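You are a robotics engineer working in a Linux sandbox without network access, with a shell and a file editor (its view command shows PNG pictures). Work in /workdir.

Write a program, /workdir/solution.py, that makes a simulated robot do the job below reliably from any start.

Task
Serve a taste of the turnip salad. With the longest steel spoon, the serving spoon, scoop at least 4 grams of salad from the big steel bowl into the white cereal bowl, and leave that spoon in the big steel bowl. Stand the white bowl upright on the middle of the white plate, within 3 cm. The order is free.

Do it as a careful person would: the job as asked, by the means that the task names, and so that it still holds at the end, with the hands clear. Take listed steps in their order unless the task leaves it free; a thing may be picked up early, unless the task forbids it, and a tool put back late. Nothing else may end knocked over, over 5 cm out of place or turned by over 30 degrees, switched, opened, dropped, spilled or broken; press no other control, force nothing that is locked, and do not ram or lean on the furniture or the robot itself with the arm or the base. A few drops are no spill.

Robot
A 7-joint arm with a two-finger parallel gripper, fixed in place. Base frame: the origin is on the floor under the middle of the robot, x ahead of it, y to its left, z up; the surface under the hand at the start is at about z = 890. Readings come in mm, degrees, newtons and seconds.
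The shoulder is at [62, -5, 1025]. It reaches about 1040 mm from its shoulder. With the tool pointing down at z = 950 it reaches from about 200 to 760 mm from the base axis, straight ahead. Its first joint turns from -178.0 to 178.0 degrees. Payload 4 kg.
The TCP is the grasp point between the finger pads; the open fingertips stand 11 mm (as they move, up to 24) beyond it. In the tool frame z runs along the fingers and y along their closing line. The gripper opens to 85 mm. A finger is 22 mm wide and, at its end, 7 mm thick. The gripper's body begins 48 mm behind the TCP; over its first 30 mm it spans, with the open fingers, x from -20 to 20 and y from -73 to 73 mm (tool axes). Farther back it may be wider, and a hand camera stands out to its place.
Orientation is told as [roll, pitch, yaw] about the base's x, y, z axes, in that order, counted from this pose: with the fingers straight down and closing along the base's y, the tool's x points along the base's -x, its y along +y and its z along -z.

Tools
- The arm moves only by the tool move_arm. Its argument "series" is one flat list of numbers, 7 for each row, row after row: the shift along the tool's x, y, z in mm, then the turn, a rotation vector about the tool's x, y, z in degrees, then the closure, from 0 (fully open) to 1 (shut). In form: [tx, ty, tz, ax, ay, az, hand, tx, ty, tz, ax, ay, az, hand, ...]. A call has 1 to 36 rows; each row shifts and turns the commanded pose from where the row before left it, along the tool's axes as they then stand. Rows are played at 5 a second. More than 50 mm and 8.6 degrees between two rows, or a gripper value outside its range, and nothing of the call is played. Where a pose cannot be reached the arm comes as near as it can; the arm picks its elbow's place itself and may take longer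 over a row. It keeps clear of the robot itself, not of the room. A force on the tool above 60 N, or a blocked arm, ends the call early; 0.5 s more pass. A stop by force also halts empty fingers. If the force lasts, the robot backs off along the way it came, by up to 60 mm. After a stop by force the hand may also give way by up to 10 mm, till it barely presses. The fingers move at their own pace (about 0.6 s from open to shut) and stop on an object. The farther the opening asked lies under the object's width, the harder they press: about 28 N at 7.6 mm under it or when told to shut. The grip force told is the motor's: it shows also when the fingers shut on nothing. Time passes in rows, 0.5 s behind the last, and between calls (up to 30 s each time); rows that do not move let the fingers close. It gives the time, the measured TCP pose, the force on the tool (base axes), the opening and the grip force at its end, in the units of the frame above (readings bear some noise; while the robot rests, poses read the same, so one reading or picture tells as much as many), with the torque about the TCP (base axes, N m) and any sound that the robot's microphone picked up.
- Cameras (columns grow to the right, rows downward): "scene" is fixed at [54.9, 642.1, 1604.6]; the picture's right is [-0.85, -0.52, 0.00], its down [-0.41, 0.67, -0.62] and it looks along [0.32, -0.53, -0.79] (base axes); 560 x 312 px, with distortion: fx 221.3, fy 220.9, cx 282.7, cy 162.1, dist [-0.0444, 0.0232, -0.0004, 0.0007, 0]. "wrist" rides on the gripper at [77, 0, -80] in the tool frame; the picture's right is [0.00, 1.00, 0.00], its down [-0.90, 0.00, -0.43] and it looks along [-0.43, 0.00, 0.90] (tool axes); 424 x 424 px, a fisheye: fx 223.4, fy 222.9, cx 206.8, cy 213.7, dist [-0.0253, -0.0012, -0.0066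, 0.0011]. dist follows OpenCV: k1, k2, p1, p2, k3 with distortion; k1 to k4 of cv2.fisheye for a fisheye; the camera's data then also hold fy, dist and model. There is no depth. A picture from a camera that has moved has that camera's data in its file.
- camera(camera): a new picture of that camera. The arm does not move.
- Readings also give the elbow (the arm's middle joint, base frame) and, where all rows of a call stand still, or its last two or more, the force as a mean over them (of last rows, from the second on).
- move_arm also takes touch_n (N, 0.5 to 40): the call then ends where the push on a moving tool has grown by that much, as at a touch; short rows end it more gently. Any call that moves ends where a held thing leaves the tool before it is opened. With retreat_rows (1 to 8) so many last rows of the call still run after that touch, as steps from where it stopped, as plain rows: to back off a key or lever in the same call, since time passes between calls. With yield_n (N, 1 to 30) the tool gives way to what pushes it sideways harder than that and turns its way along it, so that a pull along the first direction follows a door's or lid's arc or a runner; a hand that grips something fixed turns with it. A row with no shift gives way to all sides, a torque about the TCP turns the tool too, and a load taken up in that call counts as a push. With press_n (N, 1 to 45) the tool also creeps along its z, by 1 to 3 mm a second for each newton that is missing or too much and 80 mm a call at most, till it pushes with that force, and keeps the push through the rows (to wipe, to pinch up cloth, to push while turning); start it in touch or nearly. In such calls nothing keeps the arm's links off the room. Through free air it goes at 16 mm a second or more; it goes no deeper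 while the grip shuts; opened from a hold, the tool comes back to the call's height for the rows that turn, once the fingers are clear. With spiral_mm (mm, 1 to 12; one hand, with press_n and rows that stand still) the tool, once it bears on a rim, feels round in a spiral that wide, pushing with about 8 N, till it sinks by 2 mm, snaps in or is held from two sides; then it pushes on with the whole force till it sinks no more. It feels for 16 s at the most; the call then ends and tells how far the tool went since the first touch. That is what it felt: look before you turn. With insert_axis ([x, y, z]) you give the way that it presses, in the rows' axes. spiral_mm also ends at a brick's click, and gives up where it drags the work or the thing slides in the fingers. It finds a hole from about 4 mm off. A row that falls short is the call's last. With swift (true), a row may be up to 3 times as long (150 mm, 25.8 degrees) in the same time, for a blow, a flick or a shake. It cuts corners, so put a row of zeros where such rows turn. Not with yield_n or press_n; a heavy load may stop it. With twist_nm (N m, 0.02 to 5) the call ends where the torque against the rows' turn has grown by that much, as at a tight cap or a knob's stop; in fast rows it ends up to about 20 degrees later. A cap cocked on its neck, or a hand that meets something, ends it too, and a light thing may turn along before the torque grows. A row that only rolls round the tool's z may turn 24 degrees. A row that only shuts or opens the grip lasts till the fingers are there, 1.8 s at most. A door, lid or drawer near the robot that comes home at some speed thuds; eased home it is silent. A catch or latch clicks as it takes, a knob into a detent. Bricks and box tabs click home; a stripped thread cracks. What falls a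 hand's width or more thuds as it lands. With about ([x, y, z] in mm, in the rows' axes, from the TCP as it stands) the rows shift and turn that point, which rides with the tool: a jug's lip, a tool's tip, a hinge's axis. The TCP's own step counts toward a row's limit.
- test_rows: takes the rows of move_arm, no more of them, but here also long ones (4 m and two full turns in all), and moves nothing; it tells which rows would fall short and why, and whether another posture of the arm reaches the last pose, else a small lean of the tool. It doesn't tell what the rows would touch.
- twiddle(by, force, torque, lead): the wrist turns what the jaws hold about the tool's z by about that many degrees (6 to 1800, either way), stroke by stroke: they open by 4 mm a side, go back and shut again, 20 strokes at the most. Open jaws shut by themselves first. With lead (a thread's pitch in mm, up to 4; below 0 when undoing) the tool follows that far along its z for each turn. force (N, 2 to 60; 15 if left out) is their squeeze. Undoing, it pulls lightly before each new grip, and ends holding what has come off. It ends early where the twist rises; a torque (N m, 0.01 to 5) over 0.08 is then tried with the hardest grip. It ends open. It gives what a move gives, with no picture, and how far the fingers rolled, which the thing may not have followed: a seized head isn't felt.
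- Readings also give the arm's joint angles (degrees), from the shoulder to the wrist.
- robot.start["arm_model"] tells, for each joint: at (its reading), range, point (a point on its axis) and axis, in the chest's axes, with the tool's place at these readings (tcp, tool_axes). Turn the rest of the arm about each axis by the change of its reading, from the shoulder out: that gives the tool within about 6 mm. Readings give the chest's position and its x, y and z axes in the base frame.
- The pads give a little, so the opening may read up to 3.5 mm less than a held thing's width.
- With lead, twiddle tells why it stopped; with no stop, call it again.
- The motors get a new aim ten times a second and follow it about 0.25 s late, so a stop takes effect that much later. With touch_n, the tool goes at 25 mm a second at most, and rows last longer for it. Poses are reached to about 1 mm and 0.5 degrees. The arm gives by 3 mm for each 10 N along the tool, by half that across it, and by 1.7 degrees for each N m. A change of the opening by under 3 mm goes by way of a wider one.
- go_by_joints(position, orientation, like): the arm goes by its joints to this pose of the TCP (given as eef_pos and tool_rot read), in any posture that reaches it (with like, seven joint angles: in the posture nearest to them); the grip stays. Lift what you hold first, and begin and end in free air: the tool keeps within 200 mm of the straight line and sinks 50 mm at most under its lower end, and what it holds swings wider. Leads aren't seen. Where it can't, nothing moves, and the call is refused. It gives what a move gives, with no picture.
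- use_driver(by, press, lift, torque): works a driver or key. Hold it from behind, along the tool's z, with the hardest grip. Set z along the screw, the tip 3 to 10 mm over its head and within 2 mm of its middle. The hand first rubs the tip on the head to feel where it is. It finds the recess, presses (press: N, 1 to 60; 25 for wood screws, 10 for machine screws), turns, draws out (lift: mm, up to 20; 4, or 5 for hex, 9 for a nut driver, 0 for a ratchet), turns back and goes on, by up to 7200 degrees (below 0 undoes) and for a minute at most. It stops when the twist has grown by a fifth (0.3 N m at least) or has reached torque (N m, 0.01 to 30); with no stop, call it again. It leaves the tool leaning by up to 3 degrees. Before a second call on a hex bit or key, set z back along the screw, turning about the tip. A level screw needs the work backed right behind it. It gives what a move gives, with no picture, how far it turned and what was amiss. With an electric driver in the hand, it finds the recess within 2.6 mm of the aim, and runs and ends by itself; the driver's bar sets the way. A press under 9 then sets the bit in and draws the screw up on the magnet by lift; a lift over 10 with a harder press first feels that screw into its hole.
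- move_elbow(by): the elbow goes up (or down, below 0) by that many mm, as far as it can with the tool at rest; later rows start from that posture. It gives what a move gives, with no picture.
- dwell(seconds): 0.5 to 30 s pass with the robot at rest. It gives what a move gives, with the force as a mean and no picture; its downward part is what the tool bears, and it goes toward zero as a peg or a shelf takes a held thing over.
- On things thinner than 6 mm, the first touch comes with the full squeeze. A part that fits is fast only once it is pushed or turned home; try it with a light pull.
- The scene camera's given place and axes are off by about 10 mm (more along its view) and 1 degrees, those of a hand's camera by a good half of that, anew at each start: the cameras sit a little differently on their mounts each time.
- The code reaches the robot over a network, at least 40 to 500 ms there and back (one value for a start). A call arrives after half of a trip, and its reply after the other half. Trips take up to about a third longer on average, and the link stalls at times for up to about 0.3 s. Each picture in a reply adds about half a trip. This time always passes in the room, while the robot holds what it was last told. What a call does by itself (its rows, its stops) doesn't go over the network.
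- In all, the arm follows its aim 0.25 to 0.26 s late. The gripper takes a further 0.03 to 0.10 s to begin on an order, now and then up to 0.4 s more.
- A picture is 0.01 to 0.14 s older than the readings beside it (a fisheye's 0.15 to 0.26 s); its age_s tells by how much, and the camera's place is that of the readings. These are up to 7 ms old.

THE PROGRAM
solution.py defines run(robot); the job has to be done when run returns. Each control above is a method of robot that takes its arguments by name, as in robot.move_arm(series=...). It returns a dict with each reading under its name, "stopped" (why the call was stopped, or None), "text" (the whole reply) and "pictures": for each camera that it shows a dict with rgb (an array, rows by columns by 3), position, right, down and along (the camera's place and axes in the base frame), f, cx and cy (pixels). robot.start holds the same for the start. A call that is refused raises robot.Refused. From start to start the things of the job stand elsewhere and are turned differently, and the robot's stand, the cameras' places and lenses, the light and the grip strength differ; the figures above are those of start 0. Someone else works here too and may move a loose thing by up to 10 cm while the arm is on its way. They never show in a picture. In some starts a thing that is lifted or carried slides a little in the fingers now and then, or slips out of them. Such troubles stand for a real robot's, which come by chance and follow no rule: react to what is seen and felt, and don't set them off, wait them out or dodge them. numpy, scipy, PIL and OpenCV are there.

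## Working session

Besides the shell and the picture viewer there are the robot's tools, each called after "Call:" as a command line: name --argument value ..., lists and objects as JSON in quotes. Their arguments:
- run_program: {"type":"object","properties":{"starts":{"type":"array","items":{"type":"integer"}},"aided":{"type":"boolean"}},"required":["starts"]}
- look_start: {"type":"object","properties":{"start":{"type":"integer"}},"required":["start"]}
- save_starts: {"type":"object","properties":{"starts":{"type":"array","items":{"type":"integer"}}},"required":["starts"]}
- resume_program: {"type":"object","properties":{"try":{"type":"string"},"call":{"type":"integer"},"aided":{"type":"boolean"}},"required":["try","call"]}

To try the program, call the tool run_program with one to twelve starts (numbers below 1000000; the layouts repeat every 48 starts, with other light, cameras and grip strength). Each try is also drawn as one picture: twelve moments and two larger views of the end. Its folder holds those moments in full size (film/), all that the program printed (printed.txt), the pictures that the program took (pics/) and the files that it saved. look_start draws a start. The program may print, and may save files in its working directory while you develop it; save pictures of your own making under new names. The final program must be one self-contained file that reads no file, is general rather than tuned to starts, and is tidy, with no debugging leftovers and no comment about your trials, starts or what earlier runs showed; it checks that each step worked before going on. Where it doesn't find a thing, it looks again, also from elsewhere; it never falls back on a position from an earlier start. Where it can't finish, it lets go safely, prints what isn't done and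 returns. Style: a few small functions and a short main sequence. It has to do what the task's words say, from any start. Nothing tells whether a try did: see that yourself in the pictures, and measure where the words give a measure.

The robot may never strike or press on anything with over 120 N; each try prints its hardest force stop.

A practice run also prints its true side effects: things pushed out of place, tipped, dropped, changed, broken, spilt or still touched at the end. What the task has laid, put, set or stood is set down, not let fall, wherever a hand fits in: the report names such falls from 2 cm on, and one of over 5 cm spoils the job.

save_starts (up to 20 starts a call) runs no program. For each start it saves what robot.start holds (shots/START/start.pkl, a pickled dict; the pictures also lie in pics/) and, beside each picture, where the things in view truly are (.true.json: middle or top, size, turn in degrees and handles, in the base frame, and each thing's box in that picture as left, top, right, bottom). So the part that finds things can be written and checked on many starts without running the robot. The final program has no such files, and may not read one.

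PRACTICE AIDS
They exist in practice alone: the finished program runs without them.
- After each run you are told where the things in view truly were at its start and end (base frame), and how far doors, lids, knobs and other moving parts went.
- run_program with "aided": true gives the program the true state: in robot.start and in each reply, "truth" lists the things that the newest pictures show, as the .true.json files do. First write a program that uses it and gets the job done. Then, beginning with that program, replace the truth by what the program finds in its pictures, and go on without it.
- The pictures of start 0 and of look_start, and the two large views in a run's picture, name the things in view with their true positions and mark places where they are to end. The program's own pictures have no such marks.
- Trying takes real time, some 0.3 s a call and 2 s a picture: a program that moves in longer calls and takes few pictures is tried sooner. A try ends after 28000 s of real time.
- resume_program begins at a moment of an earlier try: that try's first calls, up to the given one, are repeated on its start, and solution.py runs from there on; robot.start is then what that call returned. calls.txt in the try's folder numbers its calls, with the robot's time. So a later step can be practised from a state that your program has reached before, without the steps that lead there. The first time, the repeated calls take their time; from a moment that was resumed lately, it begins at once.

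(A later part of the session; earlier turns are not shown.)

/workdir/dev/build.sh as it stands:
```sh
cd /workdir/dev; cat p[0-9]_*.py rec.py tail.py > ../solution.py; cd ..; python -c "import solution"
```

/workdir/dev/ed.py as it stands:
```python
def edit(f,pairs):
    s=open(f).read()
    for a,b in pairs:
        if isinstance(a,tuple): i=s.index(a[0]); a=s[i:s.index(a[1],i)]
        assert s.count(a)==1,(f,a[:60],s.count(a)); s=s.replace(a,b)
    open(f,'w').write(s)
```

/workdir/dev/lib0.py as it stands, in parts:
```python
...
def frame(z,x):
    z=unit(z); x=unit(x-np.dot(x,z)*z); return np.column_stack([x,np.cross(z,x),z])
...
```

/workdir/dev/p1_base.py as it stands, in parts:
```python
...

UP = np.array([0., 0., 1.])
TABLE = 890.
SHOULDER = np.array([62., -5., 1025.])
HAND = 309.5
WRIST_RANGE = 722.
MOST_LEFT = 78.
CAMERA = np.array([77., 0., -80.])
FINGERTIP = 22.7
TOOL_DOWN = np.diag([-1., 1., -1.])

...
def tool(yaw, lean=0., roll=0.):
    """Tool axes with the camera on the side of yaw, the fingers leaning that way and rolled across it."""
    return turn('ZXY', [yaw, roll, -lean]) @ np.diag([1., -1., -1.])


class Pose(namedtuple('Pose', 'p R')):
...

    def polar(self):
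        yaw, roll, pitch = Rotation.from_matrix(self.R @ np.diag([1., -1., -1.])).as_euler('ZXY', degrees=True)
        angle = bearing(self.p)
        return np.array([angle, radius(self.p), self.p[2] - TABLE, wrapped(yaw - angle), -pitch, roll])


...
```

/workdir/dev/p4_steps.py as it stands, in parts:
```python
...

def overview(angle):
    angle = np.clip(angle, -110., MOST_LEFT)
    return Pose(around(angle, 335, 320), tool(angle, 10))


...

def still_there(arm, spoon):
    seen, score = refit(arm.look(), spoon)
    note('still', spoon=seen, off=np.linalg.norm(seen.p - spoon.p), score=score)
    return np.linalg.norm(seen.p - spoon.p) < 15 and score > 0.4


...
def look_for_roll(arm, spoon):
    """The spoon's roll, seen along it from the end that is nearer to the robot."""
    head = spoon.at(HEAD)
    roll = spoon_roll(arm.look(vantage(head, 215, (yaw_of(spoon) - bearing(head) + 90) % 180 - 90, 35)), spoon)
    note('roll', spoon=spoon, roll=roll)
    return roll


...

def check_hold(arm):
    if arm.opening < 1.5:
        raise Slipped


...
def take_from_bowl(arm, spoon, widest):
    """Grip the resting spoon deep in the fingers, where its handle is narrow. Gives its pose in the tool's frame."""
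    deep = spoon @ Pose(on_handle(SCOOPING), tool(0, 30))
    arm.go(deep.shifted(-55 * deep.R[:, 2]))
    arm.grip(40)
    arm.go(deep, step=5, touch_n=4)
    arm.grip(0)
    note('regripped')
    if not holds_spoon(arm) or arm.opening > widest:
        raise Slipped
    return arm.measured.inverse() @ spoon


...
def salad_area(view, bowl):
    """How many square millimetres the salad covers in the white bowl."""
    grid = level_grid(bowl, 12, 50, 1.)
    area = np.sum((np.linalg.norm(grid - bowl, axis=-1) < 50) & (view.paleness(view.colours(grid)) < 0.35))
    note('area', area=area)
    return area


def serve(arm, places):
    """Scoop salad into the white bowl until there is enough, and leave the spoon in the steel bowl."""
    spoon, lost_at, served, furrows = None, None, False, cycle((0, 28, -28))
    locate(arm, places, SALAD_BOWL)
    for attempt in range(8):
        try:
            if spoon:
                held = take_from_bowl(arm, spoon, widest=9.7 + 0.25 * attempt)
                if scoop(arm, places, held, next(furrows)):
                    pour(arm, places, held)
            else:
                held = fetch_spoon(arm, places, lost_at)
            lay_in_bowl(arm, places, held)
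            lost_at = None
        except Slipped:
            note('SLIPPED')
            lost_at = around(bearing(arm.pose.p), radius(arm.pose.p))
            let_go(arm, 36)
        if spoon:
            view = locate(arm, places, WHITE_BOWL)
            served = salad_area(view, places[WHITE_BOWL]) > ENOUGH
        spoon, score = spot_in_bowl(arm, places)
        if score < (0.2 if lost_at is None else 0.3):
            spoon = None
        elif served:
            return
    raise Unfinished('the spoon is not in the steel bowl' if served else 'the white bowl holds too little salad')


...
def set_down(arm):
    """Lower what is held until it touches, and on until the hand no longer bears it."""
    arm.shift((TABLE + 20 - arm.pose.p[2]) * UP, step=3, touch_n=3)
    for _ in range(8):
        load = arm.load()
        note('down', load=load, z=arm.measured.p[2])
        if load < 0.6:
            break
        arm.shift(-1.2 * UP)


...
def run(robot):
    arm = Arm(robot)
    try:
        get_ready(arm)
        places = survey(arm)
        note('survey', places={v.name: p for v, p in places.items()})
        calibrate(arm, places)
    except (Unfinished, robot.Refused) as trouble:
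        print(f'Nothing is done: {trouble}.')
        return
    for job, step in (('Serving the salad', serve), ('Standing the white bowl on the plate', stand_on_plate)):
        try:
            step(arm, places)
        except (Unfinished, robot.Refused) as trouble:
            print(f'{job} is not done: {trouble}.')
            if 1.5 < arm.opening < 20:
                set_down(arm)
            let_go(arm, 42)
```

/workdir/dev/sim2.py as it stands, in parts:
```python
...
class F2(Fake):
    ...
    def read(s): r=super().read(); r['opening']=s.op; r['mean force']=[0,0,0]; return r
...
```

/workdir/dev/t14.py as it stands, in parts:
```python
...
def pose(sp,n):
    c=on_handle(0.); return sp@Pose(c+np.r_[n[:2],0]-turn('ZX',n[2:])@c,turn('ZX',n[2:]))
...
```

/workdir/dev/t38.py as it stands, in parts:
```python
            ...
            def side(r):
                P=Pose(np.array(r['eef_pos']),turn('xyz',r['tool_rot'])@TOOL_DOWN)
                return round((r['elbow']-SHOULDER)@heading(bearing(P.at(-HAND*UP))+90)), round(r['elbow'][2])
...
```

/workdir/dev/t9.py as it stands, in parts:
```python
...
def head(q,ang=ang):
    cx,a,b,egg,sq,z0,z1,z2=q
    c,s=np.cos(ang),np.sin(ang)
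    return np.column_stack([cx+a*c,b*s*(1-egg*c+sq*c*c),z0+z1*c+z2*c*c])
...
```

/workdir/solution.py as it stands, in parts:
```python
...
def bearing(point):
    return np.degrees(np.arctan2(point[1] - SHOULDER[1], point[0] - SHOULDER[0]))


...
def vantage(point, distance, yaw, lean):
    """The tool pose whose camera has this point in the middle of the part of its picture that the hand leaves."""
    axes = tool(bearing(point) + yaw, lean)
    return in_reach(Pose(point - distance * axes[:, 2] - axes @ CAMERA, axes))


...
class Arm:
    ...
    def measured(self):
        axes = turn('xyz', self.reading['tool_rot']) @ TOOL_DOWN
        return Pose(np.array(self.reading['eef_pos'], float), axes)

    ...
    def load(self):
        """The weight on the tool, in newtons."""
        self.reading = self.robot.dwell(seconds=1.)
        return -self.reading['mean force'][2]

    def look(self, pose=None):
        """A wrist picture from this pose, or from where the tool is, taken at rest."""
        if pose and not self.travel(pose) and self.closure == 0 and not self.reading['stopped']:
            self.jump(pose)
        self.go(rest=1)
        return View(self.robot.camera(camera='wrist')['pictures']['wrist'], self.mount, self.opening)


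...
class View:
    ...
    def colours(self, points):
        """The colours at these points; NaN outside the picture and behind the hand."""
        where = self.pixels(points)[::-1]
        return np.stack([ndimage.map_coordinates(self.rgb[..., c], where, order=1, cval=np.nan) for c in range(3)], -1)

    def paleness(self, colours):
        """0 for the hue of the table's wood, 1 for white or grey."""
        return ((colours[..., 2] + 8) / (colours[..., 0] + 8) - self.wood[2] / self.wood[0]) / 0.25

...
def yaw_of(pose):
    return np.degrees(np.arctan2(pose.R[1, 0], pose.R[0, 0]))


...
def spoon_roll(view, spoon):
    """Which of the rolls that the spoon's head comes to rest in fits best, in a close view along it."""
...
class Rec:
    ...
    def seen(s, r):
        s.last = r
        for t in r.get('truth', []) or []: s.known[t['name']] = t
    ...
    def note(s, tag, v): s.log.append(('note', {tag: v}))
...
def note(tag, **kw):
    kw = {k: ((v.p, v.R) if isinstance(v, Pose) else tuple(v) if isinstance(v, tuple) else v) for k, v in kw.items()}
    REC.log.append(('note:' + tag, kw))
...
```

View /workdir/runs/025_start138/film.png

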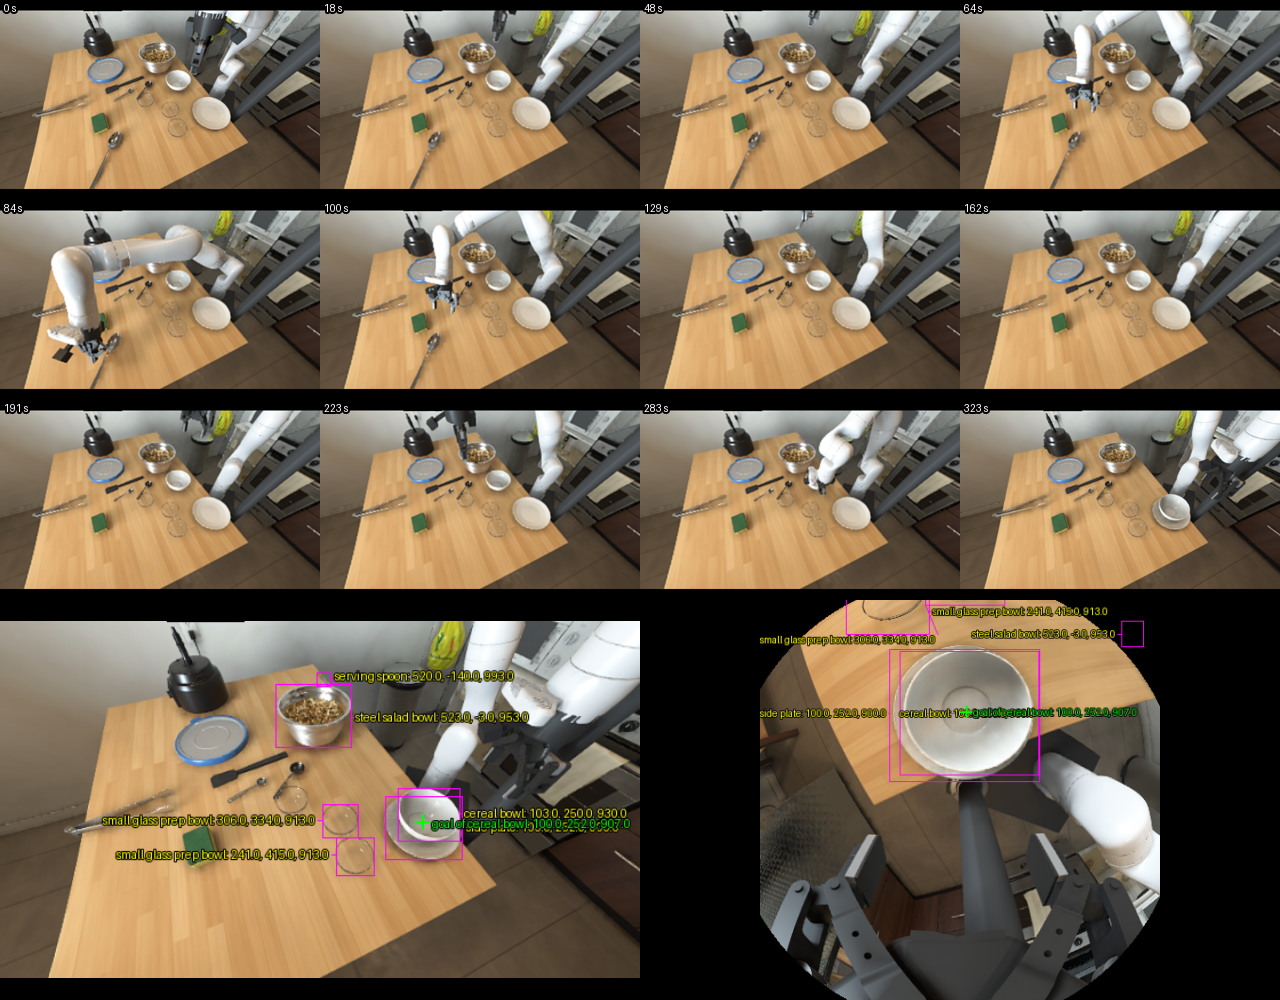

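```bash
cd /workdir/dev; python - <<'E'
from ed import edit
edit('p4_steps.py',[
('''    area = np.sum((np.linalg.norm(grid - bowl, axis=-1) < 50) & (view.paleness(view.colours(grid)) < 0.35))
    note('area', area=area)
    return area
''','''    covered = (np.linalg.norm(grid - bowl, axis=-1) < 50) & (view.paleness(view.colours(grid)) < 0.35)
    note('area', area=covered.sum())
    return covered.sum()
'''),
('''        load = arm.load()
        note('down', load=load, z=arm.measured.p[2])
        if load < 0.6:
''','''        if arm.load() < 0.6:
'''),
('''    roll = spoon_roll(arm.look(vantage(head, 215, (yaw_of(spoon) - bearing(head) + 90) % 180 - 90, 35)), spoon)
    note('roll', spoon=spoon, roll=roll)
    return roll
''','''    view = arm.look(vantage(head, 215, (yaw_of(spoon) - bearing(head) + 90) % 180 - 90, 35))
    note('roll', spoon=spoon, roll=spoon_roll(view, spoon))
    return spoon_roll(view, spoon)
'''),
("            if 1.5 < arm.opening < 20:\n","            if arm.closure == 1 and arm.opening > 1.5:\n"),
])
E
cat > final.sh <<'E'
cd /workdir/dev; cat p[0-9]_*.py | grep -v -E '^\s+note\(' > ../solution.py; cd ..; python -c "import solution"; rm -rf __pycache__
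E
sh final.sh; awk 'length>120{print NR": "length": "$0}' ../solution.py; wc -l ../solution.py; grep -n -w note ../solution.py; python - <<'E'
import ast,re
s=open('/workdir/solution.py').read(); t=ast.parse(s)
names=[n.name for n in ast.walk(t) if isinstance(n,(ast.FunctionDef,ast.ClassDef))]+[x.id for n in t.body if isinstance(n,ast.Assign) for x in ast.walk(n.targets[0]) if isinstance(x,ast.Name)]+[a.asname or a.name for n in t.body if isinstance(n,(ast.Import,ast.ImportFrom)) for a in n.names]
print('used once:',[n for n in names if len(re.findall(r'\b'+n+r'\b',s))<2])
for f in ast.walk(t):
    if isinstance(f,ast.FunctionDef):
        st={x.id for x in ast.walk(f) if isinstance(x,ast.Name) and isinstance(x.ctx,ast.Store)}|{a.arg for a in f.args.args}
        ld={x.id for x in ast.walk(f) if isinstance(x,ast.Name) and isinstance(x.ctx,ast.Load)}
        if st-ld-{'_'}: print(f.name,st-ld)
E
```

```text
206: 122:         hand = (below > 18 + 0.6 * np.maximum(aside - 50 - opening, 0)) & ~((opening > 80) & (aside < 55) & (below < 125))
564: 124:             if score > scores[vessel] and all(score >= rival or np.linalg.norm(place - at) > 60 for at, rival in sightings):
708: 121:     """Find the spoon and pick it up, if need be after sliding it, or else a little askew. Gives its pose in the tool."""
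873: 123:     """The tool pose that pinches the wall of the white bowl standing here: on its left, or if it is far, its near side."""
907: 121:     """Carry the white bowl over in short stretches and set it on the plate. If it sags, or that is gone, set it back."""
957 ../solution.py
used once: ['__matmul__']
```

```bash
cd /workdir/dev; python - <<'E'
from ed import edit
edit('p1_base.py',[
(('UP = np.array','TOOL_DOWN ='),'''UP = np.array([0., 0., 1.])
TABLE = 890.
SHOULDER = np.array([62., -5., 1025.])
HAND = 309.5                        # from the wrist to the TCP
WRIST_RANGE = 722.                  # from the shoulder to the wrist, at the most
MOST_LEFT = 78.                     # the wrist's bearing that keeps the arm clear of the scene camera's mast
CAMERA = np.array([77., 0., -80.])  # in the tool's frame
FINGERTIP = 22.7                    # beyond the TCP, with the fingers nearly shut
'''),
('''    def polar(self):
''','''    def polar(self):
        """A tool pose as bearing, distance and height, and yaw from that bearing, lean and roll."""
'''),
])
edit('p2_see.py',[
('''        hand = (below > 18 + 0.6 * np.maximum(aside - 50 - opening, 0)) & ~((opening > 80) & (aside < 55) & (below < 125))
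''','''        between_fingers = (opening > 80) & (aside < 55) & (below < 125)
        hand = (below > 18 + 0.6 * np.maximum(aside - 50 - opening, 0)) & ~between_fingers
''')])
edit('p4_steps.py',[
('''            if score > scores[vessel] and all(score >= rival or np.linalg.norm(place - at) > 60 for at, rival in sightings):
''','''            unrivalled = all(score >= rival or np.linalg.norm(place - at) > 60 for at, rival in sightings)
            if unrivalled and score > scores[vessel]:
'''),
('''"""Find the spoon and pick it up, if need be after sliding it, or else a little askew. Gives its pose in the tool."""''',
 '''"""Find the spoon and pick it up. Gives its pose in the tool's frame.

    A spoon that no square grip reaches is slid nearer first, or if that cannot be done, gripped a little askew.
    """'''),
('''"""The tool pose that pinches the wall of the white bowl standing here: on its left, or if it is far, its near side."""''',
 '''"""The tool pose that pinches the wall of a white bowl standing here: on its left, or if far, its near side."""'''),
('''"""Carry the white bowl over in short stretches and set it on the plate. If it sags, or that is gone, set it back."""''',
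 '''"""Carry the white bowl in short stretches and set it on the plate. Set it back if it sags or that is not seen."""'''),
('''    """Grip the resting spoon deep in the fingers, where its handle is narrow. Gives its pose in the tool's frame."""
''','''    """Grip the resting spoon deep in the fingers, near its head. Gives its pose in the tool's frame.

    The handle widens toward its end, so an opening over widest means that the grip is too far from the head.
    """
'''),
('''def check_hold(arm):
''','''def check_hold(arm):
    """Raise Slipped if the fingers are shut on nothing."""
'''),
('''def still_there(arm, spoon):
''','''def still_there(arm, spoon):
    """Whether a look from where the hand is shows the spoon at this pose."""
'''),
('''def overview(angle):
''','''def overview(angle):
    """The tool pose for a wide look over the table at this bearing."""
'''),
('''        if score < (0.2 if lost_at is None else 0.3):
''','''        if score < (0.2 if lost_at is None else 0.3):  # a spoon that was just laid there needs less proof
'''),
])
E
grep -n -i mast sim2.py | head -3 | cut -c1-200; sh build.sh; python sim2.py 6 13 | tail -1; sh final.sh; awk 'length>120{print NR": "length}' ../solution.py; sed -n '/^# -* taking the spoon/,$p' ../solution.py | sed -n '28,125p'
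```

```text
51:    print('s side back mast J4 J6 J7 rows raised')
53:    A=np.array([o[1:9] for o in out]); print('max',np.abs(A).max(0),'median',np.median(np.abs(A),0).astype(int),'mast',np.sort(A[:,2])[:6],'J3',J3)
max [ 140   63   81  128  111  156 1894    2] median [ 132   44   80  122  110  152 1852    1] mast [79 81] J3 82
        return False
    arm.go(astride.shifted(-7 * UP), step=2.5, touch_n=3)
    on_table = arm.measured.p[2] < astride.p[2] + 5
    arm.shift(2 * UP)
    if not (on_table and still_there(arm, spoon)):
        return False
    arm.grip(0)
    return True


def slide_spoon(arm, spoon):
    """Slide the spoon over the table toward where a square grip reaches it. Gives its new place, or None."""
    view = arm.look(vantage(around(bearing(spoon.p), radius(spoon.p) - 70), 400, 0, 18))
    grip, goal = plan_slide(spoon, clearance_map(view, spoon))
    if not grip:
        return None
    gripped = pinch_spoon(arm, spoon, grip) and arm.opening > 1.5
    if gripped:
        arm.shift(3 * UP)
        arm.go(goal @ spoon.inverse() @ arm.pose, step=5, swing=2, touch_n=6)
        arm.shift(-2 * UP)
    let_go(arm, ASTRIDE)
    return goal.p if gripped else None


def look_for_roll(arm, spoon):
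    """The spoon's roll, seen along it from the end that is nearer to the robot."""
    head = spoon.at(HEAD)
    view = arm.look(vantage(head, 215, (yaw_of(spoon) - bearing(head) + 90) % 180 - 90, 35))
    return spoon_roll(view, spoon)


def lift_spoon(arm, places, spoon, grip):
    """Bring the spoon over the steel bowl. Gives its pose in the tool's frame, or None with the hand clear."""
    if pinch_spoon(arm, spoon, grip) and holds_spoon(arm):
        gripped, roll = arm.pose, -grip.roll if grip.side else grip.roll
        axes, pinch = turn('x', roll), on_handle(PINCH)
        held = arm.measured.inverse() @ spoon @ Pose(pinch - axes @ pinch, axes)
        arm.shift(12 * UP, step=4, rest=1)
        if holds_spoon(arm):
            arm.go(*[in_reach(gripped.shifted(height * UP)) for height in (70, 130, 190)], step=18)
        if holds_spoon(arm):
            view = hold_over_bowl(arm, places, held)
            if holds_spoon(arm):
                return regauge(arm, view, held)
        if arm.opening > 1.5:
            put_back(arm, gripped)
    let_go(arm, ASTRIDE)
    return None


def put_back(arm, gripped):
    """Lay a spoon that has rolled over in the fingers back where it was gripped."""
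    arm.travel(in_reach(gripped.shifted(max(arm.pose.p[2] - gripped.p[2], 12) * UP)), step=18, swing=4)
    arm.go(gripped.shifted(12 * UP), step=5, touch_n=4)
    arm.go(gripped.shifted(2 * UP), step=3, touch_n=3)


def fetch_spoon(arm, places, near):
    """Find the spoon and pick it up. Gives its pose in the tool's frame.

    A spoon that no square grip reaches is slid nearer first, or if that cannot be done, gripped a little askew.
    """
    skew = 0
    for _ in range(12):
        spoon = find_spoon(arm, places, near)
        roll = look_for_roll(arm, spoon) if spare_reach(spoon, square_grips(0)).max() > -25 else 0
        grips = square_grips(roll) + square_grips(roll - skew) + square_grips(roll + skew)
        grip = next((grip for grip, spare in zip(grips, spare_reach(spoon, grips)) if spare > 0), None)
        if grip:
            near, held = spoon.p, lift_spoon(arm, places, spoon, grip)
            if held:
                return held
        elif (near := slide_spoon(arm, spoon)) is None:
            near, skew = spoon.p, min(skew + 4, 12)
    raise Unfinished('the serving spoon could not be picked up')


def check_hold(arm):
    """Raise Slipped if the fingers are shut on nothing."""
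    if arm.opening < 1.5:
        raise Slipped


def hold_over_bowl(arm, places, held):
    """Carry the spoon over the steel bowl, and look down."""
    view = arm.look(vantage(rim_of(places, SALAD_BOWL), 265, -90 if held.R[0, 0] > 0 else 90, 15))
    check_hold(arm)
    return view


def regauge(arm, view, held):
    """The spoon's pose in the tool's frame after its head may have tipped down between the fingertips."""
    def tipped(aside, tip):
        return arm.measured @ Pose(np.array([0, aside, 0]), turn('y', tip * held.R[1, 1])) @ held

    spoon, score = fit_spoon([view], tipped, [0], span(18, 24, 2))
    return arm.measured.inverse() @ spoon if score > 0.3 else held
```

```bash
cd /workdir; wc solution.py; ls; ls runs | tail -5
```

```text
  969  5388 42963 solution.py
dev
pics
runs
shots
solution.py
start0
024_start279
024_start288
024_start296
024_start315
025_start138
```

```bash
cd /workdir; sed -n 1,480p solution.py
```

```text
"""Serve a taste of salad into the white bowl, and stand that bowl on the plate.

Lengths are in mm and angles in degrees, in the robot's base frame. All seeing is done with the wrist camera.
"""
from collections import namedtuple
from functools import cache, partial
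from itertools import cycle, product

import cv2
import numpy as np
from scipy import ndimage, optimize
from scipy.spatial.transform import Rotation

UP = np.array([0., 0., 1.])
TABLE = 890.
SHOULDER = np.array([62., -5., 1025.])
HAND = 309.5                        # from the wrist to the TCP
WRIST_RANGE = 722.                  # from the shoulder to the wrist, at the most
MOST_LEFT = 78.                     # the wrist's bearing that keeps the arm clear of the scene camera's mast
CAMERA = np.array([77., 0., -80.])  # in the tool's frame
FINGERTIP = 22.7                    # beyond the TCP, with the fingers nearly shut
TOOL_DOWN = np.diag([-1., 1., -1.])


class Unfinished(Exception):
    """A step could not be done."""


class Slipped(Exception):
    """The fingers have lost the spoon, or hold it badly."""


# ---------------------------------------------------------------- geometry

def turn(axis, angle):
    return Rotation.from_euler(axis, angle, degrees=True).as_matrix()


def heading(angle):
    angle = np.radians(angle)
    return np.stack([np.cos(angle), np.sin(angle), 0 * angle], -1)


def bearing(point):
    return np.degrees(np.arctan2(point[1] - SHOULDER[1], point[0] - SHOULDER[0]))


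def radius(point):
    return np.hypot(point[0] - SHOULDER[0], point[1] - SHOULDER[1])


def around(angle, distance, height=0.):
    """The point at this bearing and distance from the shoulder, this high over the table."""
    return SHOULDER * [1, 1, 0] + distance * heading(angle) + (TABLE + height) * UP


def wrapped(angle):
    return (angle + 180) % 360 - 180


def tool(yaw, lean=0., roll=0.):
    """Tool axes with the camera on the side of yaw, the fingers leaning that way and rolled across it."""
    return turn('ZXY', [yaw, roll, -lean]) @ np.diag([1., -1., -1.])


class Pose(namedtuple('Pose', 'p R')):
    """A place and its axes."""

    def __matmul__(self, other):
        return Pose(self.at(other.p), self.R @ other.R)

    def at(self, points):
        return self.p + points @ self.R.T

    def inverse(self):
        return Pose(-self.p @ self.R, self.R.T)

    def shifted(self, by):
        return Pose(self.p + by, self.R)

    def polar(self):
        """A tool pose as bearing, distance and height, and yaw from that bearing, lean and roll."""
        yaw, roll, pitch = Rotation.from_matrix(self.R @ np.diag([1., -1., -1.])).as_euler('ZXY', degrees=True)
        angle = bearing(self.p)
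        return np.array([angle, radius(self.p), self.p[2] - TABLE, wrapped(yaw - angle), -pitch, roll])


def wrist(pose):
    return pose.at(-HAND * UP)


def in_reach(pose, nearest=245.):
    """The tool pose, moved in or out until the wrist is neither too far from the shoulder nor close over it."""
    outward = heading(bearing(pose.p))
    while np.linalg.norm(wrist(pose) - SHOULDER) > WRIST_RANGE and radius(pose.p) > 300:
        pose = pose.shifted(-2 * outward)
    while radius(wrist(pose)) < nearest:
        pose = pose.shifted(2 * outward)
    return pose


def vantage(point, distance, yaw, lean):
    """The tool pose whose camera has this point in the middle of the part of its picture that the hand leaves."""
    axes = tool(bearing(point) + yaw, lean)
    return in_reach(Pose(point - distance * axes[:, 2] - axes @ CAMERA, axes))


# ---------------------------------------------------------------- the arm

class Arm:
    """Moves the tool by poses, and keeps the commanded pose and the last readings."""

    def __init__(self, robot):
        self.robot, self.reading, self.closure = robot, robot.start, 0.
        self.pose, self.mount = self.measured, Pose(np.zeros(3), np.eye(3))

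    @property
    def measured(self):
        axes = turn('xyz', self.reading['tool_rot']) @ TOOL_DOWN
        return Pose(np.array(self.reading['eef_pos'], float), axes)

    @property
    def opening(self):
        return self.reading['opening']

    def go(self, *poses, step=30., swing=7., rest=0, **options):
        """Go straight from pose to pose, by step mm and swing degrees a row. True if nothing stopped the arm."""
        rows = []
        for goal in poses:
            spin = Rotation.from_matrix(self.pose.R.T @ goal.R).as_rotvec(degrees=True)
            way = goal.p - self.pose.p
            count = int(max(np.linalg.norm(way) / step, np.linalg.norm(spin) / swing)) + 1
            for i in range(count):
                axes = self.pose.R @ Rotation.from_rotvec(spin * i / count, degrees=True).as_matrix()
                rows.append([*(way @ axes / count), *(spin / count), self.closure])
            self.pose = goal
        rows += [[0] * 6 + [self.closure]] * rest
        for first in range(0, len(rows), 36):
            self.reading = self.robot.move_arm(series=np.ravel(rows[first:first + 36]).tolist(), **options)
            if self.reading['stopped'] or any(key.startswith('out of reach') for key in self.reading):
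                self.pose = self.measured
                return False
        return True

    def arc(self, goal):
        """Poses that lead to the goal in a wide arc round the shoulder, never turning the camera past the robot."""
        start, end = self.pose.polar(), goal.polar()
        change = np.abs(end - start)
        count = int(max(np.linalg.norm(goal.p - self.pose.p) / 22, (change[0] + change[3]) / 5, *change[4:] / 5)) + 2
        return [in_reach(Pose(around(angle, distance, height), tool(angle + yaw, lean, roll)), nearest=340)
                for angle, distance, height, yaw, lean, roll in np.linspace(start, end, count)[1:-1]] + [goal]

    def travel(self, goal, **options):
        """Go to a pose along such an arc, and raise the elbow again if it has sunk to one side."""
        if not self.go(*self.arc(goal), **options):
            return False
        if abs((self.reading['elbow'] - SHOULDER) @ heading(bearing(wrist(goal)) + 90)) > 60:
            self.reading = self.robot.move_elbow(by=200)
        return True

    def jump(self, goal):
        """Go by the joints, into the posture with the elbow up and the last joint in the middle of its range."""
        angles = Rotation.from_matrix(goal.R @ TOOL_DOWN).as_euler('xyz', degrees=True)
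        try:
            self.reading = self.robot.go_by_joints(position=goal.p.tolist(), orientation=angles.tolist(),
                                                   like=[bearing(wrist(goal)), 10, 0, 80, 0, 65, 0])
        except self.robot.Refused:
            return False
        self.pose = self.measured if self.reading['stopped'] else goal
        return not self.reading['stopped']

    def shift(self, by, **options):
        return self.go(self.pose.shifted(by), **options)

    def grip(self, opening):
        self.closure = 1 - opening / 85
        self.go(rest=3)

    def load(self):
        """The weight on the tool, in newtons."""
        self.reading = self.robot.dwell(seconds=1.)
        return -self.reading['mean force'][2]

    def look(self, pose=None):
        """A wrist picture from this pose, or from where the tool is, taken at rest."""
        if pose and not self.travel(pose) and self.closure == 0 and not self.reading['stopped']:
            self.jump(pose)
        self.go(rest=1)
        return View(self.robot.camera(camera='wrist')['pictures']['wrist'], self.mount, self.opening)


# ---------------------------------------------------------------- pictures

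class View:
    """A wrist camera picture that is read at points of the room."""

    def __init__(self, picture, mount, opening):
        self.picture = picture
        axes = np.column_stack([picture[name] for name in ('right', 'down', 'along')])
        self.told = Pose(np.array(picture['position'], float), axes)
        self.pose = self.told @ mount
        self.rgb = cv2.GaussianBlur(picture['rgb'].astype(np.float32), (0, 0), 0.7)
        warm = self.rgb[(self.rgb[..., 0] > 80) & (self.rgb[..., 2] < 0.8 * self.rgb[..., 0])]
        self.wood = np.median(warm, axis=0) if len(warm) else np.array([210., 165., 115.])
        rows, columns = np.indices(self.rgb.shape[:2])
        aside, below = np.abs(columns - picture['cx']), rows - picture['cy']
        between_fingers = (opening > 80) & (aside < 55) & (below < 125)
        hand = (below > 18 + 0.6 * np.maximum(aside - 50 - opening, 0)) & ~between_fingers
        self.rgb[hand | (np.hypot(aside, below) > picture['f'])] = np.nan

    def pixels(self, points):
        """The columns and rows at which these points show in the fisheye."""
        lens = self.picture
        x, y, z = np.moveaxis(self.pose.inverse().at(points), -1, 0)
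        off_axis = np.hypot(x, y) + 1e-9
        angle = np.minimum(np.arctan2(off_axis, z), 1.3)
        scale = angle * np.polyval([*lens['dist'][::-1], 1], angle ** 2) / off_axis
        return np.array([lens['cx'] + lens['f'] * x * scale, lens['cy'] + lens['fy'] * y * scale])

    def colours(self, points):
        """The colours at these points; NaN outside the picture and behind the hand."""
        where = self.pixels(points)[::-1]
        return np.stack([ndimage.map_coordinates(self.rgb[..., c], where, order=1, cval=np.nan) for c in range(3)], -1)

    def paleness(self, colours):
        """0 for the hue of the table's wood, 1 for white or grey."""
        return ((colours[..., 2] + 8) / (colours[..., 0] + 8) - self.wood[2] / self.wood[0]) / 0.25

    def not_wood(self, points):
        """0 where the table shows, also in shade or glare, and 1 where something grey or dark does."""
        colours = self.colours(points)
        cold = (0.75 - (colours[..., 0] - colours[..., 2]) / (self.wood[0] - self.wood[2])) / 0.4
        dark = (0.6 - colours[..., 0] / self.wood[0]) / 0.2
        return np.clip(np.maximum(np.minimum(self.paleness(colours), cold), dark), 0, 1)


def level_grid(centre, height, reach, cell):
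    """Points of a level square round centre, this high over the table; rows run along y, columns along x."""
    x, y = np.meshgrid(*[np.arange(-reach, reach + cell / 2, cell)] * 2)
    return np.stack([centre[0] + x, centre[1] + y, np.full_like(x, TABLE + height)], -1)


def match(field, pattern):
    """How well the pattern fits the field, for every place of its middle."""
    return cv2.filter2D(field, -1, pattern, borderType=cv2.BORDER_CONSTANT)


def shade(colours):
    """Colours on a scale on which equal steps are equal contrasts."""
    return np.log(colours + 25)


# ---------------------------------------------------------------- bowls and plate

# slant: from how far aside, for each mm of height, the near rim still shows against the table.
Vessel = namedtuple('Vessel', 'name radius height slant')
SALAD_BOWL = Vessel('steel bowl', 121.7, 126., 0.3)
WHITE_BOWL = Vessel('white bowl', 75.2, 68., 0.25)
PLATE = Vessel('plate', 100.6, 20., 1.2)
VESSELS = (SALAD_BOWL, WHITE_BOWL, PLATE)


def vessel_scores(view, vessel, centre, reach):
    """Places round centre, and for each how much it looks like the vessel's middle (0 to 1), by rim and filling."""
    cell = 3.
    grid = level_grid(centre, vessel.height, reach + vessel.radius, cell)
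    colours = view.colours(grid)
    down, across = np.gradient(ndimage.gaussian_filter(shade(colours), (0.6, 0.6, 0), truncate=2), axis=(0, 1))
    edges = np.nan_to_num(((across + 1j * down) ** 2).sum(-1))
    edges /= np.abs(edges) + 0.05 ** 2
    span = np.arange(-vessel.radius // cell - 3, vessel.radius // cell + 5) * cell
    spokes = span + 1j * span[:, None]
    ring = np.exp(-((np.abs(spokes) - vessel.radius) / 3.5) ** 2 + 2j * np.angle(spokes))
    ring /= np.abs(ring).sum()
    rim = match(edges.real, ring.real) + match(edges.imag, ring.imag)
    if vessel is SALAD_BOWL:
        filling = (ndimage.uniform_filter(np.abs(edges), 5) > 0.6) & (view.paleness(colours) < 0.6)
    else:
        filling = (view.paleness(colours) > 0.5) & (colours[..., 2] > 0.85 * view.wood[2])
    disc = np.abs(spokes) < 0.85 * vessel.radius
    return grid, rim * np.clip(1.6 * match(filling.astype(float), disc / disc.sum()), 0.2, 1)


def rim_points(view, vessel, centre, band):
    """The sharpest edge within band of where the rim should be, on each of many spokes that show one."""
    spokes = heading(np.arange(0., 360., 4.))
    radii = vessel.radius + np.arange(-band, band + 0.1, 0.4)
    middle = np.array([*centre[:2], TABLE + vessel.height])
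    warmth = shade(view.colours(middle + spokes[:, None] * radii[:, None])) @ [0.5, 0, -1]
    sharpness = np.gradient(warmth, axis=1)
    eye = view.pose.p - middle
    clear = (sharpness.max(axis=1) > 0.005) & (spokes @ eye - vessel.radius < vessel.slant * eye[2])
    return middle + spokes[clear] * radii[sharpness[clear].argmax(axis=1), None]


def spot_vessel(view, vessel, near, reach):
    """The vessel's foot point within reach of near, and how well it shows."""
    grid, scores = vessel_scores(view, vessel, near, reach)
    scores[np.linalg.norm((grid - near)[..., :2], axis=-1) > reach] = 0
    centre = grid.reshape(-1, 3)[scores.argmax()]
    points = rim_points(view, vessel, centre, 7)[:, :2]
    if len(points) > 20:
        centre = optimize.least_squares(lambda c: np.linalg.norm(points - c, axis=1) - vessel.radius,
                                        centre[:2], loss='cauchy').x
    return np.array([*centre[:2], TABLE]), scores.max()


def fit_mount(views, places):
    """How the camera sits off its told pose, from the white rims in several views, and the misfit that is left."""
    vessels, best, spread = (WHITE_BOWL, PLATE), np.zeros(10), np.repeat([6., 0.5, 100.], [3, 3, 4])

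    def mount_of(numbers):
        return Pose(numbers[:3], Rotation.from_rotvec(numbers[3:6], degrees=True).as_matrix())

    def misfits(numbers):
        for told, index, rays in sightings:
            camera, vessel = told @ mount_of(numbers), vessels[index]
            rays = rays @ camera.R.T
            points = camera.p + rays * (TABLE + vessel.height - camera.p[2]) / rays[:, 2:]
            centre = places[vessel][:2] + numbers[6 + 2 * index:8 + 2 * index]
            yield np.linalg.norm(points[:, :2] - centre, axis=1) - vessel.radius

    for band, least in ((12, 0.3), (6, 0.45)):
        sightings = []
        for view, (index, vessel) in product(views, enumerate(vessels)):
            view.pose = view.told @ mount_of(best)
            centre, score = spot_vessel(view, vessel, places[vessel], 40)
            if score > least:
                sightings.append((view.told, index, view.pose.inverse().at(rim_points(view, vessel, centre, band))))
        best = optimize.least_squares(lambda numbers: np.concatenate([*misfits(numbers), numbers / spread]),
                                      best, loss='soft_l1').x
    if sum(index == 0 for _, index, _ in sightings) < len(views):
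        return mount_of(best), np.inf
    return mount_of(best), max(np.median(np.abs(part)) for part in misfits(best))


# ---------------------------------------------------------------- the spoon
# The spoon's own frame lies on the table under its middle, with x toward the head and z up.

HEAD = np.array([93.5, 0., 18.])
TIP = np.array([133., 0., 21.])


def on_handle(x):
    """The point on the handle's back, this far along the spoon."""
    return np.stack([x, 0 * x, np.interp(x, [-90, -65, -35, 15, 35], [3, 6.5, 12, 19.5, 21.5])], -1)


@cache
def head_outline(margin):
    x, y, _ = heading(np.linspace(-145, 145, 40)).T
    return HEAD + np.column_stack([(38.3 + margin) * x, (28 + margin - 2.6 * x) * y, 3.2 * x])


@cache
def spoon_outline(margin):
    """Points round the spoon, margin outside its edge."""
    along = np.linspace(-124, 44, 22)
    half = np.outer(np.interp(along, [-75, -35, 15], [8, 6.2, 4.4]) + margin, [0, 1, 0])
    end = on_handle(-124.5) + (8 + margin) * heading(np.linspace(120, 240, 7))
    return np.vstack([on_handle(along) + half, on_handle(along) - half, end, head_outline(margin)])


def lying(x, y, yaw):
    """The spoon on the table."""
    return Pose(np.array([x, y, TABLE]), turn('z', yaw))


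def resting(bowl, yaw, ahead, aside, height):
    """The spoon with its head on the salad, this far off the steel bowl's middle, and its handle on the rim."""
    to_rim = ahead + np.sqrt(max(116 ** 2 - aside ** 2, 0))
    pitch = np.degrees(np.arctan2(SALAD_BOWL.height - height, to_rim)) + 4.3
    return pitched(bowl + turn('z', yaw) @ [ahead, aside, height], HEAD, yaw, pitch)


def pitched(place, point, yaw, pitch):
    """The spoon with this point of it at the place, its head down by pitch."""
    axes = turn('ZY', [yaw, pitch])
    return Pose(place - axes @ point, axes)


def yaw_of(pose):
    return np.degrees(np.arctan2(pose.R[1, 0], pose.R[0, 0]))


def outline_edges(view, spoon, band):
    """How much the picture's edges run along the spoon's outline, point by point: about 0.7 on it, 0 by chance."""
    edge, outward = spoon_outline(0), spoon_outline(band) - spoon_outline(0)
    steps = np.array([outward, np.cross(outward, UP)])
    shades = shade(view.colours(spoon.at(np.array([edge + steps, edge - steps]))))
    across, along = ((shades[0] - shades[1]) ** 2).sum(-1)
    return (across - along) / (across + along + 0.03)


def fit_spoon(views, pose_of, *ranges, seeds=1):
    """Of the poses that pose_of makes from numbers in and near these ranges, the one that fits best, and its score."""
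    def misfit(numbers, band):
        spoon = pose_of(*numbers)
        edges = [outline_edges(view, spoon, band) for view in views]
        return -np.mean([np.nansum(part) / max(np.isfinite(part).sum(), 36) for part in edges])

    def refined(numbers):
        for band in (3.5, 1.5):
            options = {'initial_simplex': numbers + band / 2 * np.eye(len(ranges) + 1, len(ranges), -1), 'xatol': 0.2}
            numbers = optimize.minimize(misfit, numbers, band, 'Nelder-Mead', options=options).x
        return pose_of(*numbers), -misfit(numbers, 1.5)

    guesses = sorted(product(*ranges), key=partial(misfit, band=3.5))
    return max(map(refined, np.array(guesses[:seeds], float)), key=lambda fit: fit[1])


def span(middle, reach, step):
    return middle + np.arange(-reach, reach + step / 2, step)


def refit(view, spoon):
    """The spoon lying on the table very near this pose, and its score."""
    return fit_spoon([view], lying, span(spoon.p[0], 4, 4), span(spoon.p[1], 4, 4), span(yaw_of(spoon), 2, 2))


def likeness(view, spoon):
    """How well both handle and head show here (0 to 1): by their edges, as grey on wood, and by the head's shine."""
    inside, outside = (view.not_wood(spoon.at(spoon_outline(margin))) for margin in (-3, 4.5))
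    marks = (np.nan_to_num(outline_edges(view, spoon, 1.5)) + ((inside - outside > 0.3) & (outside < 0.5))) / 2
    handle, head = (max(part.mean(), 0) for part in np.split(marks, [-len(head_outline(0))]))
    hollow = view.colours(spoon.at(np.vstack([head_outline(margin) for margin in (-13, -17, -21)])))
    shine = np.std(np.nan_to_num(shade(hollow[:, 2]), nan=5))
    return np.sqrt(handle * head) * np.interp(shine, [0.05, 0.12], [0.3, 1])


def spot_spoon(view, near, reach):
    """The pose of the serving spoon lying on the table within reach of near, and how well it shows."""
    cell, half = 3., 52
    grid = level_grid(near, 12, reach + 140, cell)
    marks = np.nan_to_num(view.not_wood(grid), nan=0.3)
    guesses = []
    for yaw in range(0, 360, 5):
        pattern = np.zeros((2 * half + 1, 2 * half + 1))
        for margin, weight in ((-3.5, 1), (9, -1)):
            x, y, _ = np.round(spoon_outline(margin) @ turn('z', yaw).T / cell).astype(int).T
            np.add.at(pattern, (y + half, x + half), weight)
        scores = match(marks - 0.3, pattern)
        guesses.append((scores.max(), *grid.reshape(-1, 3)[scores.argmax(), :2], yaw))
    spoons = [refit(view, lying(*guess[1:]))[0] for guess in sorted(guesses, reverse=True)[:5]]
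    return max(((spoon, likeness(view, spoon)) for spoon in spoons), key=lambda fit: fit[1])


def spoon_roll(view, spoon):
    """Which of the rolls that the spoon's head comes to rest in fits best, in a close view along it."""
    def rolled(roll, yaw, *shift):
        axes = turn('ZX', [yaw, roll])
        return spoon @ Pose(HEAD - axes @ HEAD + shift, axes)

    ranges = span(0, 1, 1), span(0, 3, 3), span(0, 6, 2), [0]
    return max((0, -14, 16), key=lambda roll: fit_spoon([view], partial(rolled, roll), *ranges)[1])


def clearance_map(view, spoon):
    """A function that tells how far points of the table are from any other thing, edge or hidden part."""
    cell = 2.
    grid = level_grid(spoon.p, 25, 300, cell)
    green = np.nan_to_num(shade(view.colours(grid))[..., 1])
    glass_rims = np.abs(green - ndimage.median_filter(green, 7)) > 0.04
    taken = glass_rims | ~(view.not_wood(grid) < 0.7)
    rays = grid - view.pose.p
    x, y, _ = np.moveaxis(spoon.inverse().at(grid + rays * 13 / -rays[..., 2:]), -1, 0)
    taken &= ~((np.abs(x) < 150) & (np.abs(y) < 24) | (np.hypot(x - HEAD[0], y) < 56))
    labels, _ = ndimage.label(taken, np.ones((3, 3)))
    taken &= np.bincount(labels.ravel())[labels] > 9
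    distances = cell * ndimage.distance_transform_edt(~taken)
    return lambda points: ndimage.map_coordinates(distances, (points - grid[0, 0]).T[1::-1] / cell, order=0)


# ---------------------------------------------------------------- ways to hold the spoon
# The flat handle is held by its edges. It rolls over between the fingers unless they are square to it, so skew
# grips only slide the spoon over the table. Off the table only the fingertips get at it, and take it where it is
# wide; for scooping it is gripped anew, deep in the fingers and near the head.

PINCH, SCOOPING, NECK = -10., 15., 25.
ASTRIDE = 26.
```

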